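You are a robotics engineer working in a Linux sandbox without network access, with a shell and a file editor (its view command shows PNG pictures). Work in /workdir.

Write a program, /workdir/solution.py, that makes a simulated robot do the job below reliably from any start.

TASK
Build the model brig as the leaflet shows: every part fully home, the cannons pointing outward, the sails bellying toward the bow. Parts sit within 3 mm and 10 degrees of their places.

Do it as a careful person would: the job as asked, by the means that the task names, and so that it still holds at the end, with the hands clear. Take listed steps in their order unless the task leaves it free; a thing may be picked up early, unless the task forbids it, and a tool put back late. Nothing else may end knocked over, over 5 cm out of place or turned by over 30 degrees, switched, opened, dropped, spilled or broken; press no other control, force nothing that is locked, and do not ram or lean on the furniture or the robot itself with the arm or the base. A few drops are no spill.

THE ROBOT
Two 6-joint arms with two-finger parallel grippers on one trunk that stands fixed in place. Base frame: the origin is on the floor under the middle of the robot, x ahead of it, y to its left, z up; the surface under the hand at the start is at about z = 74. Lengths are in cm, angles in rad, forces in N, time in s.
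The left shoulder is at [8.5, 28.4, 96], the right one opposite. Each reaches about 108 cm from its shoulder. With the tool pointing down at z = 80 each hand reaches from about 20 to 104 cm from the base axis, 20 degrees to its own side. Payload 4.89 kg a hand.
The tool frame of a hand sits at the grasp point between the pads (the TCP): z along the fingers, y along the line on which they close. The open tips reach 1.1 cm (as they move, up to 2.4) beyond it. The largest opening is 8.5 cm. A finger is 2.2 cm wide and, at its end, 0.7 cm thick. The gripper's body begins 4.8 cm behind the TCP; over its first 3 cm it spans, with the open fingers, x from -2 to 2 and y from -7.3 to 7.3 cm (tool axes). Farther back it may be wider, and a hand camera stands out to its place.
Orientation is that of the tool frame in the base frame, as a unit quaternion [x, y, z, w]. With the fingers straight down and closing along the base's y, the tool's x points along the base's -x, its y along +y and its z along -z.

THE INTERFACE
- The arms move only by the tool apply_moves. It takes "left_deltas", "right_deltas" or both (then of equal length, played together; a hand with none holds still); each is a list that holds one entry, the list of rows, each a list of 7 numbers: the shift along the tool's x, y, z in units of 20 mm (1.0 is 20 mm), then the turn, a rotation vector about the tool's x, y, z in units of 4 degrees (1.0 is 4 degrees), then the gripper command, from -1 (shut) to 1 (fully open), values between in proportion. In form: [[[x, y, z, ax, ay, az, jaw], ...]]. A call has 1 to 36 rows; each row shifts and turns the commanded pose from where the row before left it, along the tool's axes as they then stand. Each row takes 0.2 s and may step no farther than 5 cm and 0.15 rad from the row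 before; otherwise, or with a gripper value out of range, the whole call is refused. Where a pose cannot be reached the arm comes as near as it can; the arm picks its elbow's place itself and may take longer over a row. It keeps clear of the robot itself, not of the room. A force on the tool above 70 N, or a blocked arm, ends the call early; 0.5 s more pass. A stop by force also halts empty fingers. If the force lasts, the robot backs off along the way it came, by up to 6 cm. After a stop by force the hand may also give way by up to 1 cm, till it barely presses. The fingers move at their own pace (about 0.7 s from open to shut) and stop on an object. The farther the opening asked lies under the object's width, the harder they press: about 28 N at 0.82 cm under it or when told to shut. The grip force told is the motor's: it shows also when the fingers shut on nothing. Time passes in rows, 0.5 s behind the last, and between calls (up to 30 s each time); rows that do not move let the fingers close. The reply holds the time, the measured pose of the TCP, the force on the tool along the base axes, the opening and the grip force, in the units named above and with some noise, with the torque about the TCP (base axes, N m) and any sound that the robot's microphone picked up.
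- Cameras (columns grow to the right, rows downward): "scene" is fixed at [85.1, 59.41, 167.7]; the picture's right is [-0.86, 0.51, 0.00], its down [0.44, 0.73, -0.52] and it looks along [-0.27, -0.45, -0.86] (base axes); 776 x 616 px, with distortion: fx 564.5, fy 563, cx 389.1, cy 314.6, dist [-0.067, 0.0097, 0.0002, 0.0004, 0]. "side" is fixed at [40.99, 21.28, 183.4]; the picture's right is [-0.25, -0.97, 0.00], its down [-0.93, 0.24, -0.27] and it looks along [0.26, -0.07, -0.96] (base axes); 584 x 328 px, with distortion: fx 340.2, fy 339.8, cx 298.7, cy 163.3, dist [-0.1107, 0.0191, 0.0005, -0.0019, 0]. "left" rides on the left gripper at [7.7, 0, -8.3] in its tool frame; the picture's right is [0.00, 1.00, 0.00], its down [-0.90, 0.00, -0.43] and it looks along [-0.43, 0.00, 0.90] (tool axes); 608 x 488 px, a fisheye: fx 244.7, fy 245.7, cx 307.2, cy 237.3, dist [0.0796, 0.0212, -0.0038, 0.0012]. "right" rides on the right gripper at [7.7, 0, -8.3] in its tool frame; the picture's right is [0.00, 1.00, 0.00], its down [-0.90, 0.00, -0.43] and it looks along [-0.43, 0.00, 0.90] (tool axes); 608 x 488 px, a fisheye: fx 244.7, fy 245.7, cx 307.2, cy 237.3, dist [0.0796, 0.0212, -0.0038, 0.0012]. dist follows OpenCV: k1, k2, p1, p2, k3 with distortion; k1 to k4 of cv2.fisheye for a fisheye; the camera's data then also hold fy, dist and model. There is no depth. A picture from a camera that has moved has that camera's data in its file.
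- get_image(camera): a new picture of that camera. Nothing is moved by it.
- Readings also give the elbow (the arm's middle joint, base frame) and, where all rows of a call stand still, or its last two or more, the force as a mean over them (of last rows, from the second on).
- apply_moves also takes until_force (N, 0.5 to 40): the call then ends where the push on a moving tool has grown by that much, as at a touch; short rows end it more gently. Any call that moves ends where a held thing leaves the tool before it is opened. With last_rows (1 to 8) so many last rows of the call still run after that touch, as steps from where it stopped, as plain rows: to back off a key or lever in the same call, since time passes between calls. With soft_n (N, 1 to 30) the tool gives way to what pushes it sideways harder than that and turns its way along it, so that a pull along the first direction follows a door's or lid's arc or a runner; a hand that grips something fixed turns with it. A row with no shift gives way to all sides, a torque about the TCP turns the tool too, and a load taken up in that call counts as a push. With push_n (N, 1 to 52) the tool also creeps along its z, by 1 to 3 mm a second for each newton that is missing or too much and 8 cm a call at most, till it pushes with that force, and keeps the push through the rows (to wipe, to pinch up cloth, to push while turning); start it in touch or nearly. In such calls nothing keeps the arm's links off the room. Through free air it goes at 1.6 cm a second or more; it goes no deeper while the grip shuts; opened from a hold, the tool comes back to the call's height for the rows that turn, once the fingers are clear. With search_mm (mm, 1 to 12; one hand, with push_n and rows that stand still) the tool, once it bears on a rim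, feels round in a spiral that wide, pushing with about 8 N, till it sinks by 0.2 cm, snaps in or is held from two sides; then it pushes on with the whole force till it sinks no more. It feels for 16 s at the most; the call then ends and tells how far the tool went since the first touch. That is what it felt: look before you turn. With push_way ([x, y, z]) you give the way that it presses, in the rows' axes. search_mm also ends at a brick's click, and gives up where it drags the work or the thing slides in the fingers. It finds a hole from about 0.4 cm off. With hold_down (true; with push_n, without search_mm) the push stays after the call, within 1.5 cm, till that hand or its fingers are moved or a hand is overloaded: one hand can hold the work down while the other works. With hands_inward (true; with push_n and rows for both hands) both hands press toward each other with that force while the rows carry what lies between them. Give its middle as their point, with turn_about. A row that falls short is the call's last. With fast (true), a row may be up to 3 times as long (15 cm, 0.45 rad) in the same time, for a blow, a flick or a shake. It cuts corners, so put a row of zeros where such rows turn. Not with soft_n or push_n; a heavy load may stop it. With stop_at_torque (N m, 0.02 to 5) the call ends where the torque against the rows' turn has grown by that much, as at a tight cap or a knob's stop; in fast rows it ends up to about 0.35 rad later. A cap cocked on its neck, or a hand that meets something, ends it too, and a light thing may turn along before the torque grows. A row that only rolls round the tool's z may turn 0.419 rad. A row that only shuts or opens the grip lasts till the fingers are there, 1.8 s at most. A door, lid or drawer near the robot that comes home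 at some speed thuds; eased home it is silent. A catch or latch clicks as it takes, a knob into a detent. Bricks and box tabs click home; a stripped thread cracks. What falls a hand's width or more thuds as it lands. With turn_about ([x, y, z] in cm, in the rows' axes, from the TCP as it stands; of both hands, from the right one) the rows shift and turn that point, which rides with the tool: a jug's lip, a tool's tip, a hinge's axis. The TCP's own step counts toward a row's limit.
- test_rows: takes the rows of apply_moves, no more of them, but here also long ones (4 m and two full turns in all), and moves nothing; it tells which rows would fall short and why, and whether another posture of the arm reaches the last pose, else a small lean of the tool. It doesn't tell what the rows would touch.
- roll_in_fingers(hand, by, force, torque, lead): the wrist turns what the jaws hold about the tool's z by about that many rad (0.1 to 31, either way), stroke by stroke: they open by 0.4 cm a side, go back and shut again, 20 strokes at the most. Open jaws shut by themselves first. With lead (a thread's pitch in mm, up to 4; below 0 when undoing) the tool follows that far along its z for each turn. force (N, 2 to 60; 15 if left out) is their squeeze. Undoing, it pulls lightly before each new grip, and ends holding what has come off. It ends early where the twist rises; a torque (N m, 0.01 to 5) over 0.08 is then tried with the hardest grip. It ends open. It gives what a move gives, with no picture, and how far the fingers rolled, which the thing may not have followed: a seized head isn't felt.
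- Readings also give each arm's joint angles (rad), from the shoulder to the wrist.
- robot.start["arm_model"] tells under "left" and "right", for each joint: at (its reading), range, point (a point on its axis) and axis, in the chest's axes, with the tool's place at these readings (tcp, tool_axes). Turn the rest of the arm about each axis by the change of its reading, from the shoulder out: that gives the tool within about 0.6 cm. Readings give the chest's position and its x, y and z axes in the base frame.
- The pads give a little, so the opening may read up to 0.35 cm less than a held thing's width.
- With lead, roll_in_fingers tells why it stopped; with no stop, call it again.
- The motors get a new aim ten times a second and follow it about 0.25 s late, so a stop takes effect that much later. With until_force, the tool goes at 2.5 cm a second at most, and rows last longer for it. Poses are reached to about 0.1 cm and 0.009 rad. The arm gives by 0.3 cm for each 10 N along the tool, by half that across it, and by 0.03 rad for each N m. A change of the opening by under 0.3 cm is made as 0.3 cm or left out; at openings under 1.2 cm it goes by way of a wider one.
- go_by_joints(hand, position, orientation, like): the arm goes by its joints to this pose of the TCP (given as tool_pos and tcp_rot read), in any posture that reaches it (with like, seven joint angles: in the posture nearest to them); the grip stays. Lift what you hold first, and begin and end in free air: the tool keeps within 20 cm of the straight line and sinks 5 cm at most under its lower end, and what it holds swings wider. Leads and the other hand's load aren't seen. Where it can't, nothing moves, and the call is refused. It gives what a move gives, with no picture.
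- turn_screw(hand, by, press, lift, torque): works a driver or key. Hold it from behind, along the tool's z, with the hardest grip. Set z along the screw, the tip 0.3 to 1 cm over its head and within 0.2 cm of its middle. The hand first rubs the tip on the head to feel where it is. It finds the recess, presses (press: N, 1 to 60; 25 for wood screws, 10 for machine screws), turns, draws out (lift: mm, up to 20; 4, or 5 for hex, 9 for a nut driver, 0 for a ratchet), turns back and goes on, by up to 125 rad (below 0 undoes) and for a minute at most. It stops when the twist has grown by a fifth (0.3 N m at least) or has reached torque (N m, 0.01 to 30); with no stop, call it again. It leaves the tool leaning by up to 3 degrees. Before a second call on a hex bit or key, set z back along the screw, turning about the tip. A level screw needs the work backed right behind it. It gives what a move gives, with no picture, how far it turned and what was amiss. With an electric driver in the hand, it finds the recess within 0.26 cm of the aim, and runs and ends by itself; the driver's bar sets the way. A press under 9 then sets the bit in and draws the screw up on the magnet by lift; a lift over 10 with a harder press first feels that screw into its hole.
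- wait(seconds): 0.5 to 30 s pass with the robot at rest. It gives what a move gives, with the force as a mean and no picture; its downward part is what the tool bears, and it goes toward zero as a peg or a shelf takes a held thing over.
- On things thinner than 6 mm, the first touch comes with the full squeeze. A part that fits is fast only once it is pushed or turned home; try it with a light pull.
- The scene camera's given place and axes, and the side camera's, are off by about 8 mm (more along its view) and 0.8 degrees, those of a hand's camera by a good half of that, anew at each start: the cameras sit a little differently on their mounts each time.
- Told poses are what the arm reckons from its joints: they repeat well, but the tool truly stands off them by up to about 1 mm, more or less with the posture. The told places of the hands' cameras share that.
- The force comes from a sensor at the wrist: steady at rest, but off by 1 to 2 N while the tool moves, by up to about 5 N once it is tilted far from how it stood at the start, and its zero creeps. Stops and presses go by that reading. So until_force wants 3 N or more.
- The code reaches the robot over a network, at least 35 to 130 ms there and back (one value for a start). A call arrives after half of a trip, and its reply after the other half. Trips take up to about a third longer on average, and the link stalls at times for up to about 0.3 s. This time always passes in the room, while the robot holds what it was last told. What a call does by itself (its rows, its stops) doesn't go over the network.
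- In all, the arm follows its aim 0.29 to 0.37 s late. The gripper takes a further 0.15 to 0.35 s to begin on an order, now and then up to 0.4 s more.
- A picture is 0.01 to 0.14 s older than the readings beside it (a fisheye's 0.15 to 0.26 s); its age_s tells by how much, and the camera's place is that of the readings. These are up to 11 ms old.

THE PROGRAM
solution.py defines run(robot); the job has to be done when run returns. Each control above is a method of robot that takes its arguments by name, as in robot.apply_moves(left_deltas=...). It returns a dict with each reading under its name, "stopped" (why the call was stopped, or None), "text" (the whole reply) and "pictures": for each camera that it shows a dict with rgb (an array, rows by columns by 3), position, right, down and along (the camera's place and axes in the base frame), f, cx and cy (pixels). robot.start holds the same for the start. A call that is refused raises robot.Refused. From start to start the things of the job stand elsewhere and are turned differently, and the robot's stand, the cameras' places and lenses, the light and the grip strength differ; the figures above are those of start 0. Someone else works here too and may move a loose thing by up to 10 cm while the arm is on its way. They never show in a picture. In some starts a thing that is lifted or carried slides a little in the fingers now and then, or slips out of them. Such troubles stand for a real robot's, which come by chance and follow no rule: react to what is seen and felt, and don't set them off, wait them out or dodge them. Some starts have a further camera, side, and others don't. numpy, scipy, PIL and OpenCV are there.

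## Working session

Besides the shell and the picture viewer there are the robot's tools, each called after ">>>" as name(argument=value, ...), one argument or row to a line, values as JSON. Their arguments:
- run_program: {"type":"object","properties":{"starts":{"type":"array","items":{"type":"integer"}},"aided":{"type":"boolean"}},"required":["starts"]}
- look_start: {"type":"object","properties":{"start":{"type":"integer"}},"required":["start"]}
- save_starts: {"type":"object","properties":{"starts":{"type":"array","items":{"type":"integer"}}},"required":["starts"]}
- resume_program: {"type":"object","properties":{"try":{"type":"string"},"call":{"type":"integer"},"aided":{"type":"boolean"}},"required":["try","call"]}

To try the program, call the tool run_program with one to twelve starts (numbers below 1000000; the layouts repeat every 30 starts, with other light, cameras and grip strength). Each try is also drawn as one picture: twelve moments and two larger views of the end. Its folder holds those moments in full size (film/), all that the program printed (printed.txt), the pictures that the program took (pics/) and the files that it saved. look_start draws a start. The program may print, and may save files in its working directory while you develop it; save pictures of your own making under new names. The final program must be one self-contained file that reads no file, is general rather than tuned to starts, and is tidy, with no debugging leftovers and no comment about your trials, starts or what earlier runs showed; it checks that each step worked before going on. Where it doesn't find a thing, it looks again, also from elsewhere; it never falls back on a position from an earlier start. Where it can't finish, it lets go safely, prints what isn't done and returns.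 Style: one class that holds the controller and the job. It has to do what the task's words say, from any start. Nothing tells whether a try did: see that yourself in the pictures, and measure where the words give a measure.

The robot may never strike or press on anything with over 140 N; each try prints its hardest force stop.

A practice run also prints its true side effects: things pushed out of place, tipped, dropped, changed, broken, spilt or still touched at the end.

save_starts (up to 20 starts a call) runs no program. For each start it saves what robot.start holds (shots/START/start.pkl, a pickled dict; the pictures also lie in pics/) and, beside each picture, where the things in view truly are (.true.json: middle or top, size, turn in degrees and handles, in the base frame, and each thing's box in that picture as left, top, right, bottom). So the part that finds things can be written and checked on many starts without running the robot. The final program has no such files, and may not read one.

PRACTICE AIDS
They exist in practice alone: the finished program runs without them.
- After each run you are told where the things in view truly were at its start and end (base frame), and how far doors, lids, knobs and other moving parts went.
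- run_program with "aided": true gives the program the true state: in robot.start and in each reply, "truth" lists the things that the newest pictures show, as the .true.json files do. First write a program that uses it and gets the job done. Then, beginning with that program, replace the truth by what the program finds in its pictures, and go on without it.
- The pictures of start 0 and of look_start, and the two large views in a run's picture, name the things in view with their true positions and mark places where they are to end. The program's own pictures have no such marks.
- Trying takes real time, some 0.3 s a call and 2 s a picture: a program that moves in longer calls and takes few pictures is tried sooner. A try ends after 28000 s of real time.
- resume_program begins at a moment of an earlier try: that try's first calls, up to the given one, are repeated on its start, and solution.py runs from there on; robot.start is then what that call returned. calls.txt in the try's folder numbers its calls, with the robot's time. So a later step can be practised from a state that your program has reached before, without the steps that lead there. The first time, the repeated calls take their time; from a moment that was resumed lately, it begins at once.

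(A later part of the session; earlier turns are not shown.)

```bash
cd /workdir && cat src/a_geom.py src/b_shape.py src/c_kit.py
```

```text
"""Builds the model brig of the leaflet with a two-armed robot.

Every part has a shape model. The hand cameras find the parts by fitting these models to their
pictures, a planner picks the hand and the grip that suit both the part and its seat, and the
part is eased into the seat by touch. Lengths are in cm, poses are 4 x 4 matrices.
"""
import contextlib
import functools
import itertools
from types import SimpleNamespace as Record

import cv2
import numpy as np
from scipy.spatial import ConvexHull, KDTree
from scipy.spatial.transform import Rotation

cv2.setNumThreads(1)
X, Y, Z = np.eye(3)
HANDS = ('left', 'right')


# ---------------------------------------------------------------------------------- poses

def norm(v):
    return np.sqrt((v * v).sum(-1))


def unit(v):
    return v / (norm(v)[..., None] + 1e-12)


def pose(at=(0, 0, 0), turn=(0, 0, 0)):
    """The pose with this place and this rotation vector."""
    out = np.eye(4)
    out[:3, :3] = cv2.Rodrigues(np.array(turn, float))[0]
    out[:3, 3] = at
    return out


def spin(axis, degrees):
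    return pose(turn=np.radians(degrees) * axis)


def swing(start, end):
    """The smallest rotation that takes one direction to another."""
    axis = np.cross(start, end)
    angle = np.arctan2(norm(axis), start @ end)
    return pose(turn=angle * unit(axis if norm(axis) > 1e-9 else np.cross(start, (0.6, 0.8, 0))))


def nudged(place, shift=(0, 0, 0), turn=(0, 0, 0), about=None):
    """A pose turned about a point (its own origin if none is given) and shifted, in outer axes."""
    about = place[:3, 3] if about is None else about
    return pose(about + shift, turn) @ pose(-about) @ place


def inverse(p):
    out = np.eye(4)
    out[:3, :3] = p[:3, :3].T
    out[:3, 3] = -p[:3, 3] @ p[:3, :3]
    return out


def carry(p, points):
    """Points of a frame, seen from the frame in which it has the pose p, or each of a stack of poses."""
    return points @ p[..., :3, :3].swapaxes(-1, -2) + (p[:3, 3] if p.ndim == 2 else p[:, None, :3, 3])


def turn_of(p):
    return Rotation.from_matrix(p[:3, :3]).as_rotvec()


def angle_between(a, b):
    """The angle between two poses, in degrees."""
    return np.degrees(np.arccos(np.clip(((a[:3, :3] * b[:3, :3]).sum() - 1) / 2, -1, 1)))


# --------------------------------------------------------------------------------- shapes

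# For each paint: how far its hue scatters, and its colour from deep shade to full light.
PAINTS = {'red': (0.16, (40, 16, 9), (80, 20, 12), (125, 35, 25), (150, 90, 70)),
          'brass': (0.13, (70, 45, 8), (120, 88, 20), (150, 120, 45), (200, 180, 110)),
          'black': (0.09, (15, 12, 10), (46, 43, 36), (80, 72, 60), (115, 112, 105)),
          'brown': (0.09, (40, 26, 14), (85, 58, 37), (120, 92, 67), (160, 135, 110)),
          'tan': (0.07, (95, 66, 32), (140, 108, 62), (184, 155, 108), (215, 195, 150)),
          'white': (0.05, (95, 92, 78), (150, 152, 140), (192, 185, 175), (230, 228, 222)),
          'blue': (0.08, (30, 52, 95), (55, 93, 158), (75, 105, 160), (115, 135, 175)),
          'cloth': (0.05, (72, 76, 50), (112, 102, 72), (145, 130, 99), (175, 155, 120), (195, 187, 160),
                    (245, 225, 200)),
          'wheel': (0.08, (60, 38, 16), (100, 70, 35), (130, 100, 58), (160, 130, 85)),
          'mat': (0.05, (20, 40, 25), (42, 74, 50), (70, 115, 92), (100, 145, 122)),
          'table': (0.045, (135, 100, 68), (190, 155, 120), (215, 175, 140), (215, 200, 175)),
          'shadow': (0.06, (35, 20, 10), (57, 35, 20)),
          'print': (0.1, (192, 185, 175))}


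def box(sx, sy, z0, z1, x=0.0, y=0.0):
    return np.array(list(itertools.product((x - sx / 2, x + sx / 2), (y - sy / 2, y + sy / 2), (z0, z1))))


def lathe(profile, start=(0, 0, 0), axis=Z, sides=16):
    """Rings (distance along the axis, radius) round an axis."""
    u = unit(np.cross(axis, Y if abs(axis[1]) < 0.9 else X))
    a = np.arange(sides)[:, None] * 2 * np.pi / sides
    ring = np.cos(a) * u + np.sin(a) * np.cross(axis, u)
    return np.concatenate([np.array(start) + t * axis + r * ring for t, r in profile])


def peg(side, z0, z1, taper):
    """A square peg whose end at z1 is chamfered."""
    tip = side - 1.2 * abs(taper)
    return np.vstack([box(side, side, z0, z1 - taper), box(tip, tip, z1, z1)])


def mirrored(points, axis):
    return np.vstack([points, np.array(points) * (1 - 2 * axis)])


def make_solid(pieces):
    """A rigid body made of convex pieces, each given by its corners."""
    hulls = [ConvexHull(piece) for piece in pieces]
    faces = [np.unique(hull.equations.round(4) + 0.0, axis=0, return_inverse=True) for hull in hulls]
    corners = np.vstack(pieces)
    middle = (corners.min(0) + corners.max(0)) / 2
    return Record(hulls=hulls, face_of=[f[1].ravel() for f in faces], corners=corners, middle=middle,
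                  planes=np.vstack([f[0] for f in faces]).astype(np.float32),
                  first=np.cumsum([0] + [len(f[0]) for f in faces[:-1]]), radius=norm(corners - middle).max())


def distance(solid, points):
    """How far points lie outside a solid (a little too short off its corners)."""
    above = solid.planes[:, :3] @ points.astype(np.float32).T + solid.planes[:, 3:]
    return np.min([piece.max(0) for piece in np.split(above, solid.first[1:])], axis=0)


def hides(solid, points, eye, grown=-0.015):
    """Which points the solid, grown by so much, hides from the eye."""
    out = np.zeros(len(points), bool)
    near = np.flatnonzero(norm(np.cross(unit(points - eye), solid.middle - eye)) < solid.radius + 0.3)
    if len(near):
        offset = solid.planes[:, 3] - np.float32(grown)
        a = points[near].astype(np.float32) @ solid.planes[:, :3].T + offset
        b = solid.planes[:, :3] @ eye.astype(np.float32) + offset
        t = a / (a - b + np.float32(1e-9))
        enters = np.maximum.reduceat(np.where(a > 0, np.where(b > 0, 2, t), 0), solid.first, axis=1)
        leaves = np.minimum.reduceat(np.where((a <= 0) & (b > 0), t, 1), solid.first, axis=1)
        out[near] = (enters < leaves).any(1)
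    return out


def edge_points(hull, face_of, planes, spacing):
    """Rows of point, way along the edge, its two faces and whether it is a sharp one."""
    rows = []
    for i, j in zip(*np.nonzero(face_of[:, None] < face_of[hull.neighbors])):
        f, g = face_of[i], face_of[hull.neighbors[i, j]]
        a, b = hull.points[np.delete(hull.simplices[i], j)]
        count = max(1, round(norm(b - a) / spacing))
        rest = [*unit(b - a), f, g, planes[f, :3] @ planes[g, :3] < 0.8]
        rows += [[*(a + (k + 0.5) / count * (b - a)), *rest] for k in range(count)]
    return np.array(rows)


def skin_points(hull, spacing):
    """Rows of point, normal and the area that it stands for."""
    a, b, c = hull.points[hull.simplices].transpose(1, 0, 2)
    area = norm(np.cross(b - a, c - a)) / 2
    k = np.arange(max(6, round(area.sum() / spacing ** 2)))
    i = np.searchsorted(np.cumsum(area), (k + 0.5) / len(k) * area.sum())
    u, v = np.sqrt((k * 0.7549 + 0.5) % 1)[:, None], ((k * 0.5698 + 0.5) % 1)[:, None]
    at = a[i] + u * (b[i] - a[i] + v * (c[i] - b[i]))
    return np.c_[at, hull.equations[i, :3], np.full(len(k), area.sum() / len(k))]


def make_shape(pieces, spacing):
    """A solid of painted pieces, with points spread over its edges and its skin."""
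    shape = make_solid([corners for corners, _ in pieces])
    edges, skin = [], []
    for hull, face_of, first, (_, paint) in zip(shape.hulls, shape.face_of, shape.first, pieces):
        edges.append(edge_points(hull, face_of + first, shape.planes, min(spacing, 0.5) / 2))
        rows = skin_points(hull, spacing)
        skin.append(np.c_[rows, np.full(len(rows), list(PAINTS).index(paint))])
    edges, skin = np.vstack(edges), np.vstack(skin)
    edges = edges[distance(shape, edges[:, :3]) > -0.02]
    skin = skin[distance(shape, skin[:, :3] + 0.01 * skin[:, 3:6]) > 0]
    cloud = np.vstack([edges[edges[:, 8] > 0, :3], skin[:, :3], shape.corners])
    shape.cloud = cloud[np.unique(np.round(cloud / spacing), axis=0, return_index=True)[1]]
    shared = KDTree(edges[:, :3]).query(edges[:, :3], 2)[0][:, 1] < 1e-6
    edges = edges[~shared]
    shape.edge_at, shape.edge_way = edges[:, :3], edges[:, 3:6]
    shape.edge_faces, shape.edge_sharp = edges[:, 6:8].astype(int), edges[:, 8] > 0
    shape.skin_at, shape.skin_way = skin[:, :3], skin[:, 3:6]
    shape.skin_area, shape.skin_paint = skin[:, 6], skin[:, 7].astype(int)
    shape.pieces, shape.shown = pieces, None
    return shape


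def outline(shape, eye):
    """The edge points that show from the eye, and the ways along them."""
    front = (shape.planes[:, :3] @ eye + shape.planes[:, 3] > 0)[shape.edge_faces]
    i = np.flatnonzero((front[:, 0] != front[:, 1]) | (front[:, 0] & shape.edge_sharp))
    i = i[~hides(shape, shape.edge_at[i], eye)]
    return shape.edge_at[i], shape.edge_way[i]


ROUND = np.array([[np.sqrt(1 - z * z) * np.cos(2.4 * k), np.sqrt(1 - z * z) * np.sin(2.4 * k), z]
                  for k, z in enumerate(np.linspace(-0.993, 0.993, 140))], np.float32)


def shown_areas(shape, ways, pick):
    """How much of the picked skin points' areas shows to eyes far out along these ways."""
    if shape.shown is None:
        shape.shown = np.float32(np.maximum(ROUND @ shape.skin_way.T, 0) * shape.skin_area)
        for way, areas in zip(ROUND, shape.shown):
            i = np.flatnonzero(areas)
            areas[i] *= ~hides(shape, shape.skin_at[i], shape.middle + 40 * way)
    return shape.shown[:, pick][(ways @ ROUND.T).argmax(-1)]


# -------------------------------------------------------------------------------- the kit

TABLE_TOP, MAT_TOP, DECK_TOP = 74.0, 74.8, 82.1
MAT_HALF, TABLE_LIP = np.array([17.0, 44.0]), 2.2

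# The deck's pockets in the hull's frame (x to the bow): middle and size.
POCKETS = {'helm': [(-16.80, 0, 1.86, 2.06)], 'deck house': [(-11.70, 0, 4.65, 4.06)],
           'boat': [(1.33, 0, 3.64, 1.85)], 'mast': [(10.09, 0, 0.98, 0.98), (-6.72, 0, 0.98, 0.98)],
           'cannon': [(x, y, 1.64, 2.44) for x in (5.58, -2.91) for y in (2.9, -2.9)]}
GUNWALE = np.array([(-18.9, 3.3), (-14.6, 4.25), (-9.7, 4.85), (-4.9, 5.2), (0, 5.28), (4.9, 5.2),
                    (9.7, 4.72), (14.6, 3.5), (17.5, 1.95), (19.8, 0.3)])


def hull_pieces():
    def ring(z, length=1.0, beam=1.0):
        return mirrored(np.c_[GUNWALE * (length, beam), np.full(len(GUNWALE), z)], Y)
    pieces = [(np.vstack([ring(0, 0.99, 0.97), ring(-0.1)]), 'tan'),
              (np.vstack([ring(-0.1, 1.005, 1.03), ring(-2.5, 0.98, 1.03), ring(-6, 0.8, 0.6)]), 'black'),
              (box(30.2, 9.2, -7.3, -6.1), 'black'), (box(2.4, 0.5, -5.5, -1.5, -19.2), 'black'),
              (lathe([(0, 0.85), (1.4, 0.8)], (14.4, 0, 0), sides=8), 'brown'),
              (lathe([(0, 0.36), (10.2, 0.25)], (16.3, 0, 0.8), unit(np.array([4, 0, 1])), 6), 'brown')]
    outer, inner = ring(0), ring(0, 0.975, 0.92)
    order = [*range(len(GUNWALE)), *range(2 * len(GUNWALE) - 1, len(GUNWALE) - 1, -1)]
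    for pair in zip(order, np.roll(order, 1)):
        foot = np.vstack([outer[list(pair)], inner[list(pair)]])
        pieces.append((np.vstack([foot, foot + 0.7 * Z]), 'brown'))
    return pieces + [(box(sx, sy, -0.05, 0.004, x, y), 'brown') for row in POCKETS.values() for x, y, sx, sy in row]


def leaflet_pieces():
    return [(mirrored([(0, 21.2, 0), (14.8, 21.2, 26), (22, 21.2, 0)], Y), 'print')]


def cannon_pieces():
    barrel = lathe([(-1.35, 0.05), (-1.23, 0.3), (-0.94, 0.42), (2.6, 0.29)], (0, 0, 1.98), Y, 12)
    wheels = [(lathe([(-0.84, 0.4), (0.84, 0.4)], (0, y, 0.9), X, 10), 'black') for y in (-0.7, 0.7)]
    return [(box(1.6, 2.4, 0, 1.6), 'red'), (barrel, 'brass')] + wheels


def boat_pieces():
    def oval(profile, length, beam):
        return lathe(profile, sides=24) * (length, beam, 1)
    return [(box(3.6, 1.8, 0, 1.15), 'brown'), (oval([(1.15, 0.55), (1.6, 0.98), (2.37, 1)], 2.96, 1.11), 'white'),
            (oval([(2.27, 1), (2.38, 1)], 2.68, 0.9), 'black')] + \
           [(box(0.5, 1.7, 2.3, 2.42, x), 'tan') for x in (-1.3, 0, 1.3)]


def house_pieces():
    roof = np.vstack([box(5.0, 4.2, 3.0, 3.24), box(4.72, 3.92, 3.4, 3.4)])
    return [(box(4.6, 4.0, 0, 3.0), 'white'), (roof, 'blue'), (box(1.78, 1.38, 3.4, 3.75), 'brown'),
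            (box(4.64, 1.0, 0.78, 2.6), 'brown')] + \
           [(box(0.71, 4.04, 1.7, 2.48, x), 'black') for x in (-1.29, 0, 1.29)]


def helm_pieces():
    wheel = [(lathe([(-x, radius), (x, radius)], (0, 0, 2.6), X, sides), 'wheel')
             for x, radius, sides in ((0.13, 1.22, 16), (0.55, 0.13, 8))]
    posts = [(box(0.39, 1.05, 1.0, 3.07, x), 'brown') for x in (-0.705, 0.705)]
    return [(box(1.8, 2.0, 0, 1.0), 'brown')] + wheel + posts


def mast_pieces():
    bands = [(lathe([(z - 0.09, 0.62), (z + 0.09, 0.62)], sides=12), 'black') for z in (3.9, 5.9, 7.7)]
    return [(peg(0.92, 2.2, 0, -0.2), 'black'), (lathe([(2.2, 0.93), (2.5, 0.93)]), 'black'),
            (lathe([(2.5, 0.61), (8.8, 0.58)], sides=12), 'tan'), (box(1.65, 1.65, 8.8, 9.05), 'white'),
            (peg(0.8, 9.05, 12.2, 0.2), 'white')] + bands


def topmast_pieces():
    return [(lathe([(0, 1.7), (0.4, 1.7)], sides=24), 'black'), (box(1.6, 1.6, 0.4, 1.6), 'white'),
            (box(1.57, 1.57, 1.6, 2.0), 'black'), (lathe([(2.0, 0.46), (6.27, 0.45)], sides=12), 'tan'),
            (box(1.35, 1.35, 6.27, 6.5), 'white'), (peg(0.6, 6.5, 9.5, 0.3), 'white')]


def sail_pieces(collar, span, drop):
    ahead = collar / 2 + 0.25
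    yard = lathe([(-span, 0.2), (0, 0.31), (span, 0.2)], (ahead, 0, 0.88), Y, 10)
    u, v = np.meshgrid(np.linspace(-1, 1, 7), np.linspace(0, 1, 5))
    net = np.dstack([ahead + 0.11 + 1.33 * np.sin(2.2 * v) * (1 - 0.63 * u * u), span * u * (0.889 + 0.093 * v),
                     0.62 - drop * v * (1 - 0.132 * v * (1 - u * u))])
    cloths = [(net[i:i + 3, j:j + 2].reshape(-1, 3), 'cloth') for i in (0, 2) for j in range(6)]
    return [(box(collar, collar, 0, 1.66), 'brown'), (yard, 'brown')] + cloths


def pennant_pieces():
    flag = np.vstack([box(0, 0.12, 2.66, 3.86, 0.15), box(0, 0.12, 3.18, 3.22, 3.27)])
    return [(box(1.4, 1.4, 0, 1.78), 'brown'), (lathe([(1.78, 0.14), (4.0, 0.14)], sides=8), 'tan'), (flag, 'red')]


def make_kind(name, pieces, symmetry, depth, faces, stand=None, eye_side=(0, 0, 0)):
    """A kind of part.

    symmetry: in how many ways it fits its seat; depth: how far it slides in; faces: where to grip
    it (closing axis, width, middle, half breadth, half height, reluctance); stand: the pieces of what
    it is kept on and how high it sits there; eye_side: from where its seat shows past it.
    """
    return Record(name=name, shape=make_shape(pieces, 0.3), depth=depth, faces=faces, eye_side=np.array(eye_side),
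                  variants=[spin(Z, 360 / symmetry * i) for i in range(symmetry)],
                  stand=stand and Record(shape=make_shape(stand[0], 0.4), place=pose(-stand[1] * Z)),
                  grips=None, rests=None, failed=[], last_seen=[])


def make_kinds():
    def square(width, z, half_height, reluctance):
        return [(axis, width, (0, 0, z), width / 2, half_height, reluctance) for axis in (X, Y)]

    def pole(width, z, half_height):
        return [(unit(axis), width, (0, 0, z), 0.2, half_height, 1.5) for axis in (X, Y, X + Y, X - Y)]

    def sail(name, collar, span, drop):
        post = [(lathe([(0, 0.6), (5.22, 0.6)], sides=10), 'tan')]
        return make_kind(name, sail_pieces(collar, span, drop), 1, 3.1,
                         [(Y, collar, (0, 0, 0.83), collar / 2, 0.83, 0),
                          (Z, 1.66, (0, 0, 0.83), collar / 2, collar / 2, 2.7)], (post, 5.22), -X)

    kinds = [make_kind('cannon', cannon_pieces(), 1, 0.5,
                       [(X, 1.6, (0, 0, 0.8), 1.2, 0.8, 0), (Y, 4.1, (0, 0.7, 1.98), 0.25, 0.25, 2.7),
                        (Z, 2.37, (0, 0, 1.19), 0.9, 0.3, 2.7)]),
             make_kind('boat', boat_pieces(), 2, 0.5,
                       [(Y, 2.2, (0, 0, 1.9), 0.9, 0.45, 0), (X, 5.9, (0, 0, 1.95), 0.25, 0.4, 2.7),
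                        (Z, 2.4, (0, 0, 1.2), 0.8, 1.5, 2.7)]),
             make_kind('deck house', house_pieces(), 2, 0.5,
                       [(Y, 4.2, (0, 0, 2.6), 1.5, 0.65, 0), (X, 5.0, (0, 0, 2.6), 1.5, 0.65, 0.4),
                        (Z, 3.7, (0, 0, 1.85), 0.7, 0.9, 2.7)]),
             make_kind('helm', helm_pieces(), 2, 0.5,
                       [(X, 1.8, (0, 0, 2.0), 0.52, 1.05, 0), (Y, 2.9, (0, 0, 2.65), 0.2, 0.3, 2.7),
                        (Z, 4.0, (0, 0, 2.0), 0.3, 0.3, 2.7)]),
             make_kind('mast', mast_pieces(), 4, 2.1, square(0.8, 10.5, 1.45, 0) + pole(1.2, 6.0, 1.5),
                       ([(box(3, 3, 0, 2.2), 'tan')], 0)),
             sail('wide sail', 1.64, 7.1, 4.56),
             make_kind('topmast', topmast_pieces(), 4, 1.4,
                       square(0.6, 7.85, 1.35, 0) + square(1.6, 1.2, 0.8, 1) + pole(0.92, 4.1, 1.2)),
             sail('narrow sail', 1.44, 5.3, 4.21),
             make_kind('pennant', pennant_pieces(), 1, 1.35, square(1.4, 0.9, 0.88, 0))]
    return {kind.name: kind for kind in kinds}


def make_seats(kinds):
    """The leaflet's steps, each a list of seats: for which kind, where on the hull, and on top of which seats."""
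    def on_deck(name):
        return [Record(kind=kinds[name], under=[], part=None,
                       offset=pose((x, y, -kinds[name].depth)) @ spin(Z, 180 * (y < 0)))
                for x, y, _, _ in POCKETS[name]]

    def above(name, height, *steps):
        return [Record(kind=kinds[name], under=under, part=None, offset=nudged(under[0].offset, height * Z))
                for under in zip(*steps)]

    masts = on_deck('mast')
    wide_sails = above('wide sail', 9.08, masts)
    topmasts = above('topmast', 10.82, masts, wide_sails)
    narrow_sails = above('narrow sail', 6.5, topmasts)
    return [on_deck('cannon'), on_deck('boat'), on_deck('deck house'), on_deck('helm'), masts, wide_sails, topmasts,
            narrow_sails, above('pennant', 8.16, topmasts, narrow_sails)]
```

```bash
cd /workdir && cat src/d_arm.py src/e_view.py src/f_edges.py src/g_bench.py
```

```text
# ------------------------------------------------------------------------------- the arms

CAMERA = np.array([7.7, 0, -8.3])
DOWN = np.diag([-1.0, 1, -1, 1])
FULL_OPENING = 8.5
GOOD_GRIP, POOR_GRIP = 2.6, 7.0


def tip_of(opening):
    """How far the fingertips reach beyond the TCP."""
    return np.sqrt(5.75 ** 2 - (opening / 2 - 0.57) ** 2) - 3.3


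def hand_solid(opening):
    """Fingers, gripper, wrist, the camera and the casing opposite it, in the tool's frame."""
    return _hand_solid(round(float(np.clip(opening, 0, FULL_OPENING)), 1))


@functools.lru_cache(maxsize=None)
def _hand_solid(opening):
    y, z = opening / 2, tip_of(opening)
    pad = [(1.1, y, z), (1.1, y + 0.75, z), (1.1, y, z - 3.75), (1.1, y + 0.75, z - 3.75)]
    back = [(0.8, y + 0.75, z - 0.6), (0.8, y + 1.3, z - 2.2), (0.8, y + 1.4, z - 4), (0.8, y + 0.6, z - 4)]
    links = [(1.95, y + 0.5, z - 4.2), (1.95, y + 1.6, z - 3.7), (1.95, y + 3.2, z - 4.6), (1.95, y + 3.2, z - 5.7),
             (1.95, 0.6, -8), (1.95, 6.2 + y / 4, -7.5), (1.95, 5.5, -10.5)]
    fingers = [mirrored(piece, X) * (1, side, 1) for piece in (pad, back, links) for side in (1, -1)]
    body = np.vstack([box(4, 4, -4.8, -4.8), lathe([(-7.5, 3.9), (-14, 4.1)], sides=8)])
    camera = np.vstack([box(4.2, 4.4, -11.5, -9.0, 8.4), box(2, 4.4, -7.9, -7.9, 9.0), box(2, 4, -13.5, -11, 3.5)])
    casing = np.vstack([box(3, 4, -13.3, -7.8, -4.6), box(1, 1.2, -17.5, -17.5, -4.7)])
    solid = make_solid(fingers + [body, lathe([(-14, 4.4), (-30, 4.8)], sides=8), camera, casing])
    solid.screen = make_solid(fingers + [body])
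    return solid


def arm_posture(hand, tool):
    """The elbow, the wrist's two joints, the hand's roll and the reach to spare.

    None if the pose is out of reach or brings the wrist too near the trunk.
    """
    side = 1 if hand == 'right' else -1
    base, along = np.array([6.0, -42.0 * side, 96.0]), tool[:3, 2]
    wrist = tool[:3, 3] - 24.2 * along
    x, y, _ = wrist - base
    if np.hypot(x, y) < 25:
        return None
    azimuth = np.arctan2(y, x) - side * np.arcsin(13.4 / np.hypot(x, y))
    outward, left = np.array([np.cos(azimuth), np.sin(azimuth), 0]), np.array([-np.sin(azimuth), np.cos(azimuth), 0])
    link = np.cross(along, left)
    if norm(link) < 0.4:
        return None
    link = unit(link)
    bend = wrist - 10 * link - 13.4 * side * left
    span = norm(bend - base)
    roll = np.arctan2(tool[:3, 1] @ link, -tool[:3, 0] @ link)
    if not 25 < span < 81.2 or abs(roll) > 2.98 or link @ outward < -0.3:
        return None
    if any(x < 22 and z < 89.5 for x, _, z in (bend, wrist - 10 * link, wrist)):
        return None
    rise = np.arctan2(bend[2] - base[2], (bend - base) @ outward)
    rise += np.arccos((span ** 2 + 42.5 ** 2 - 39.2 ** 2) / (2 * 42.5 * span))
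    elbow = base + 42.5 * (np.cos(rise) * outward + np.sin(rise) * Z)
    return Record(joints=np.array([elbow, bend, wrist - 10 * link, wrist]), roll=roll, spare=81.7 - span)


def grips_of(kind):
    """The ways to hold a part: the tool's pose in its frame, the width and how poor the hold is."""
    if kind.grips is None:
        tools, widths, costs = [], [], []
        for axis, width, middle, breadth, height, reluctance in kind.faces:
            a, b = np.meshgrid(*[np.linspace(-0.9, 0.9, 9)] * 2)
            up = X if axis[2] else Z
            patch = a.reshape(-1, 1) * breadth * np.cross(axis, up) + b.reshape(-1, 1) * height * up
            ample = min(4 * breadth * height, 2.2 * min(2 * breadth, 2.2))
            for tilt, sense in itertools.product(range(0, 360, 15), (1, -1)):
                frame = pose(middle)
                frame[:3, :3] = spin(axis, tilt)[:3, :3] @ np.c_[np.cross(up, sense * axis), sense * axis, -up]
                x, _, z = (patch @ frame[:3, :3]).T
                for aside, reach in itertools.product((0, 0.25, -0.25, 0.5, -0.5, 0.9, -0.9),
                                                      (-0.4, -0.15, 0.1, 0.35, 0.6, 0.9, 1.2)):
                    area = np.mean((abs(x - aside) < 1.1) & (z < reach)) * 4 * breadth * height
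                    if area > min(0.8, 0.7 * ample) and reach < z.max() + 0.45:
                        tools.append(frame @ pose((aside, 0, reach - tip_of(width))))
                        widths.append(width)
                        costs.append(reluctance + 1.2 * (1 - min(area / ample, 1)) + 0.4 * abs(aside) - 0.02 * reach)
        tips = [box(2.2, width + 1.5, tip_of(width), tip_of(width))[::2] for width in widths]
        kind.grips = Record(tools=np.array(tools), widths=np.array(widths), costs=np.array(costs), tips=np.array(tips),
                            fits={})
    return kind.grips


def grip_fits(kind, i):
    """Whether the fingers get to this grip without touching the rest of the part."""
    grips = kind.grips
    if i not in grips.fits:
        cloud = carry(inverse(grips.tools[i]), kind.shape.cloud)
        solid = hand_solid(grips.widths[i] + 0.6)
        grips.fits[i] = all(distance(solid, cloud + back * Z).min() > 0.1 for back in (0, 1.5))
    return grips.fits[i]


def between(start, end, stride, winding=0):
    """Poses from start to end, at most a row apart; the hand rolls `winding` more full turns."""
    tilt = swing(start[:3, 2], end[:3, 2])
    rest = inverse(tilt @ start) @ end
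    roll, tilt = np.arctan2(rest[1, 0], rest[0, 0]) + 2 * np.pi * winding, turn_of(tilt)
    shift = end[:3, 3] - start[:3, 3]
    count = int(max(norm(shift) / stride, np.hypot(roll, norm(tilt)) / 0.14)) + 1
    return [nudged(start, t * shift, t * tilt) @ pose(turn=t * roll * Z) for t in np.arange(1, count + 1) / count]


def aiming(target, away, yaw, tilt):
    """The tool's pose that has its camera look at a target from so far, leaning by `tilt` degrees."""
    tool = spin(Z, yaw) @ DOWN @ spin(Y, -tilt)
    return pose(target - carry(tool, CAMERA + away * Z)) @ tool


# ------------------------------------------------------------------------------- pictures

def tones(rgb):
    """Brightness, redness and yellowness."""
    red, green, blue = np.moveaxis(np.log(rgb + np.float32(12)), -1, 0)
    return np.stack([(red + green + blue) / 3, red - green, green - blue], -1)


def balance(rgb):
    """The gains that give the mat its usual colour in this picture."""
    pixels = rgb[::4, ::4].reshape(-1, 3)
    _, redness, yellowness = tones(pixels).T
    green = pixels[(redness < -0.27) & (abs(yellowness - 0.24) < 0.16)]
    return np.float32(PAINTS['mat'][3] / np.percentile(green, 55, axis=0) if len(green) > 300 else (1, 1, 1))


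def make_view(picture, mount, screens=()):
    """One picture of a hand's fisheye camera, with the solids known to stand before it."""
    told = pose(picture['position'])
    told[:3, :3] = Rotation.from_matrix(np.c_[picture['right'], picture['down'], picture['along']]).as_matrix()
    return Record(rgb=picture['rgb'], told=told, pose=told @ mount, screens=list(screens), lens=picture['dist'],
                  focal=np.array([picture['f'], picture['fy']]), centre=np.array([picture['cx'], picture['cy']]),
                  smooth=cv2.GaussianBlur(picture['rgb'], (0, 0), 0.6), gains=balance(picture['rgb']))


def project(view, points):
    q = (points - view.pose[:3, 3]) @ view.pose[:3, :3]
    r = np.sqrt(q[..., 0] ** 2 + q[..., 1] ** 2) + 1e-9
    t = np.arctan2(r, q[..., 2])
    k, s = view.lens, np.minimum(t * t, 3)
    bent = t * (1 + s * (k[0] + s * (k[1] + s * (k[2] + s * k[3]))))
    return q[..., :2] * (bent / r)[..., None] * view.focal + view.centre


def in_frame(view, pixels):
    height, width = view.rgb.shape[:2]
    return ((norm(pixels - view.centre) < 1.2 * view.focal[0]) & (pixels > 4).all(-1)
            & (pixels[..., 0] < width - 5) & (pixels[..., 1] < height - 5))


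def sees(view, points, others=()):
    """Which points lie in the picture, hidden neither by the hand nor by these other solids."""
    seen = in_frame(view, project(view, points))
    for solid, place in itertools.chain(view.screens, others):
        back, i = inverse(place), np.flatnonzero(seen)
        seen[i] = ~hides(solid, carry(back, points[i]), carry(back, view.pose[:3, 3]), 0.03)
    return seen


def sample(image, pixels):
    pixels = pixels.astype(np.float32)
    return cv2.remap(image, pixels[..., 0], pixels[..., 1], cv2.INTER_LINEAR, None, cv2.BORDER_REPLICATE)


def colours_at(view, grid):
    """The balanced colours that show at a grid's points; what is overexposed stays white."""
    return np.minimum(sample(view.smooth, project(view, grid)) * view.gains, 255 * view.gains.min())


# ------------------------------------------------------------------------ fitting by edges

def measure_edges(view, points, ways, reach, rising=False):
    """Looks up to `reach` pixels across each edge point for the edge in the picture.

    Gives how the point's picture moves across the edge as the point moves, how many pixels
    off the edge was found, and how clear it is. `rising` edges go from dark to light.
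    """
    at = project(view, points)
    along = unit(project(view, points + 0.01 * ways) - at)
    across = along[:, ::-1] * (-1, 1)
    offsets = np.arange(-reach - 1, reach + 1.1, 0.5)
    line = at[:, None] + offsets[:, None] * across[:, None]
    colours = sum(sample(view.smooth, line + k * along[:, None]) / 3 for k in (-1.2, 0, 1.2))
    change = colours[:, 2:] - colours[:, :-2]
    slope = np.maximum(change.sum(-1), 0) / 1.7 if rising else norm(change)
    before, peak, after, offsets = slope[:, :-2], slope[:, 1:-1], slope[:, 2:], offsets[2:-2]
    merit = (peak >= before) * (peak > after) * peak / (peak + (80 if rising else 25))
    pick = np.arange(len(at)), (merit * np.exp(-(offsets / reach) ** 2 / (3 if rising else 1))).argmax(1)
    before, peak, after = before[pick], peak[pick], after[pick]
    miss = offsets[pick[1]] + np.clip(0.25 * (before - after) / (before - 2 * peak + after - 1e-6), -0.3, 0.3)
    faint = 14 * np.sqrt(colours.mean((1, 2)) / 100 + 0.3)
    gain = np.stack([((project(view, points + 0.01 * axis) - at) * across).sum(1) * 100 for axis in (X, Y, Z)], 1)
    return gain, miss, (merit[pick] > 0) * peak ** 2 / (peak ** 2 + faint ** 2)


def solve_robustly(slopes, misses, weights, stiffness, offset, scale):
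    """The step that best removes the misses, heedless of strays, while a spring holds offset + step."""
    step = np.zeros(slopes.shape[1])
    for _ in range(6):
        w = weights / (1 + ((misses - slopes @ step) / scale) ** 2)
        step = np.linalg.solve(slopes.T @ (slopes * w[:, None]) + stiffness,
                               slopes.T @ (w * misses) - stiffness @ offset)
    return step


def springs(shifts, degrees, axes=np.eye(4)):
    """The stiffness of a pose that is known to about so many cm and degrees along these axes."""
    both = np.kron(np.eye(2), axes[:3, :3])
    return both @ np.diag(np.r_[shifts, np.radians(degrees)] ** -2.0) @ both.T


def fit_edges(shape, place, views, stiffness, others=(), about=None, reaches=(4, 3, 2, 1.5, 1.5)):
    """Moves a shape till its edges lie on those in the pictures. Gives its pose and the share that do."""
    about = carry(place, shape.middle) if about is None else about
    moved, share = np.zeros(6), 0.0
    for reach in reaches:
        now, rows = nudged(place, moved[:3], moved[3:], about), []
        for view in views:
            at, way = outline(shape, carry(inverse(now), view.pose[:3, 3]))
            at, way = carry(now, at), way @ now[:3, :3].T
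            seen = sees(view, at, others)
            if seen.any():
                gain, miss, clear = measure_edges(view, at[seen], way[seen], reach)
                rows.append(np.c_[gain, np.cross(at[seen] - about - moved[:3], gain), miss, clear])
        if not rows:
            return place, 0.0
        slopes, misses, clear = np.split(np.vstack(rows), [6, 7], axis=1)
        step = solve_robustly(slopes, misses[:, 0], clear[:, 0], stiffness, moved, 0.3 * reach)
        share = (clear[:, 0] * (abs(misses[:, 0] - slopes @ step) < 0.8)).sum() / (len(clear) + 10)
        moved += step
    return nudged(place, moved[:3], moved[3:], about), share


def pocket_rims():
    """Points on the rims of the deck's pockets, and the ways along them (the pocket on the left)."""
    at, ways = [], []
    for x, y, sx, sy in itertools.chain(*POCKETS.values()):
        corners = np.array([(-1, -1, 0), (1, -1, 0), (1, 1, 0), (-1, 1, 0)]) * (sx / 2, sy / 2, 0) + (x, y, 0)
        for a, b in zip(corners, np.roll(corners, -1, 0)):
            steps = np.linspace(0.2, norm(b - a) - 0.2, round(norm(b - a) / 0.2))
            at += [a + t * unit(b - a) for t in steps]
            ways += [unit(b - a)] * len(steps)
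    return np.array(at), np.array(ways)


RIMS = pocket_rims()


def measure_rims(view, hull, reach, others=()):
    """measure_edges for the pockets' rims. A wide look takes only the rims that hide their walls."""
    at, ways, eye = carry(hull, RIMS[0]), RIMS[1] @ hull[:3, :3].T, view.pose[:3, 3]
    use = sees(view, at, others) & (norm(at - eye) < (40 if reach > 2 else 27))
    if reach > 3:
        use &= (np.cross(ways, Z) * (eye - at)).sum(1) > -1
    if not use.any():
        return np.zeros((0, 3)), np.zeros((0, 3)), np.zeros(0), np.zeros(0)
    return at[use], *measure_edges(view, at[use], ways[use], reach, rising=True)


def calibrate(views, hull):
    """Fits the hull's pose and how one hand's camera truly sits. Gives both and the share of rims met."""
    stiffness = np.diag(np.r_[0.5, 0.5, 0.5, 0.01, 0.01, 0.01, 3, 3, 0.02, 0.1, [0.015] * 3 * len(views)] ** -2.0)
    found = np.zeros(len(stiffness))
    for reach in (12, 12, 8, 8, 5, 3, 2, 2, 1.5, 1.5):
        rows = []
        for i, view in enumerate(views):
            view.pose = view.told @ pose(found[:3], found[3:6])
            place = nudged(hull, found[6:9] + found[10 + 3 * i:13 + 3 * i], found[9] * Z)
            at, gain, miss, clear = measure_rims(view, place, reach)
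            own, axes = np.zeros((len(at), 3 * len(views))), view.pose[:3, :3]
            own[:, 3 * i:3 * i + 3] = gain
            rows.append(np.c_[-gain @ axes, np.cross(gain, at - view.pose[:3, 3]) @ axes, gain,
                              np.cross(at - place[:3, 3], gain)[:, 2], own, miss, clear])
        rows = np.vstack(rows)
        step = solve_robustly(rows[:, :-2], rows[:, -2], rows[:, -1], stiffness, found, 0.3 * reach)
        found += step
    met = (abs(rows[:, -2] - rows[:, :-2] @ step) < 0.8) & (rows[:, -1] > 0.3)
    return nudged(hull, found[6:9], found[9] * Z), pose(found[:3], found[3:6]), met.sum() / (len(met) + 100)


# ------------------------------------------------------------------ hull, mat and leaflet

def level_grid(middle, size, cell, height):
    """Points of a level grid; rows run with y and columns with x."""
    x, y = np.meshgrid(*[middle[i] + np.arange(-size[i] / 2, size[i] / 2, cell) for i in (0, 1)])
    return np.dstack([x, y, np.full(x.shape, height)])


def rectified(view, grid, others=()):
    """The view's balanced colours drawn on a grid, and where it sees the grid."""
    coarse = grid[1::3, 1::3]
    seen = sees(view, coarse.reshape(-1, 3), others).reshape(coarse.shape[:2])
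    seen = np.pad(seen.repeat(3, 0).repeat(3, 1), (0, 2))[:grid.shape[0], :grid.shape[1]]
    return colours_at(view, grid), seen


def mosaic(views, grid):
    """The views' colours on a grid, the nearer ones counting for more; grey where none sees it."""
    total, count = np.full(grid.shape, 1e-4), np.full(grid.shape[:2], 1e-6)
    for view in views:
        colours, seen = rectified(view, grid)
        weight = seen * (20 / norm(grid - view.pose[:3, 3])) ** 4
        total += weight[..., None] * colours
        count += weight
    return np.float32(total / count[..., None])


def find_pattern(image, grid, area, patches, yaws):
    """The pose at which patches (corners, value) on a dark area best match an image, and how well."""
    cell = grid[0, 1, 0] - grid[0, 0, 0]
    half = int(norm(area).max() / cell) + 1

    def match(yaw):
        pattern, within = np.zeros((2, 2 * half + 1, 2 * half + 1), np.float32)
        for canvas, corners, value in [(within, area, 1)] + [(pattern, *patch) for patch in patches]:
            pixels = carry(spin(Z, yaw), corners)[:, :2] / cell + half
            cv2.fillConvexPoly(canvas, cv2.convexHull(np.int32(pixels * 16)), value, shift=4)
        pattern = (pattern - pattern[within > 0].mean()) * within
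        sums = [cv2.matchTemplate(a, b, cv2.TM_CCORR)
                for a, b in ((image, pattern), (image, within), (image ** 2, within))]
        scatter = np.maximum(sums[2] - sums[1] ** 2 / within.sum(), 0.01 * within.sum())
        _, best, _, (column, row) = cv2.minMaxLoc(np.float32(sums[0] / np.sqrt(scatter * (pattern ** 2).sum())))
        return best, yaw, tuple(grid[row + half, column + half])

    best, yaw, at = max(map(match, max(map(match, yaws))[1] + np.arange(-4, 5)))
    return pose(at) @ spin(Z, yaw), best


def find_hull(views, near=None):
    """The hull's pose, by its light deck with the dark pockets, and how well that matches."""
    grid, yaws = level_grid((75, 5), (100, 140), 0.4, DECK_TOP), range(0, 360, 6)
    if near is not None:
        grid = level_grid(near[:, 3], (72, 72), 0.4, DECK_TOP)
        yaws = np.degrees(turn_of(near)[2]) + np.arange(-30, 31, 6)
    deck = mirrored(np.c_[GUNWALE, np.zeros(len(GUNWALE))], Y)
    pockets = [(box(sx - 0.4, sy - 0.4, 0, 0, x, y), 0) for x, y, sx, sy in itertools.chain(*POCKETS.values())]
    return find_pattern(mosaic(views, grid)[..., 0] / 110, grid, deck * (1.08, 1.3, 1),
                        [(deck * (0.97, 0.9, 1), 1)] + pockets, yaws)


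def find_mat(views, hull):
    """The pose of the green mat under the hull, with x away from the robot."""
    grid = level_grid(hull[:, 3], (130, 136), 0.4, MAT_TOP - 0.2)
    green = -2.5 * np.clip(tones(mosaic(views, grid))[..., 1], -0.35, 0.05)
    area, mat = box(*(2 * MAT_HALF + 4), 0, 0), box(*(2 * MAT_HALF - 0.4), 0, 0)
    return nudged(find_pattern(green, grid, area, [(mat, 1)], range(-60, 61, 5))[0], 0.2 * Z)


def find_leaflet(views, mat):
    """The pose of the leaflet's lower edge, white on the table behind the mat, and how well that matches."""
    grid = level_grid(carry(mat, (MAT_HALF[0] + 8) * X), (76, 110), 0.4, TABLE_TOP)
    white = -4 * np.clip(tones(mosaic(views, grid))[..., 1:].sum(-1), 0.05, 0.4)
    return find_pattern(white, grid, box(5, 50, 0, 0), [(box(2.5, 42, 0, 0, 1.25), 1)], range(-42, 43, 6))


def over_mat(mat, points, margin):
    return (abs((points[..., :2] - mat[:2, 3]) @ mat[:2, :2]) < MAT_HALF + margin).all(-1)


def bench_ground(mat, middle, half):
    """A stretch of the mat and the table: how high its points lie, and which backdrop they show."""
    def shows(points):
        on_table = (points[..., :2] - mat[:2, 3]) @ mat[:2, 0] > -MAT_HALF[0] - TABLE_LIP
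        return np.where(over_mat(mat, points, -0.6), BACKDROPS['mat'], BACKDROPS['table'] * on_table)
    return Record(low=middle[:2] - half, high=middle[:2] + half, shows=shows,
                  height=lambda points: np.where(over_mat(mat, points, -0.3), MAT_TOP, TABLE_TOP))
```

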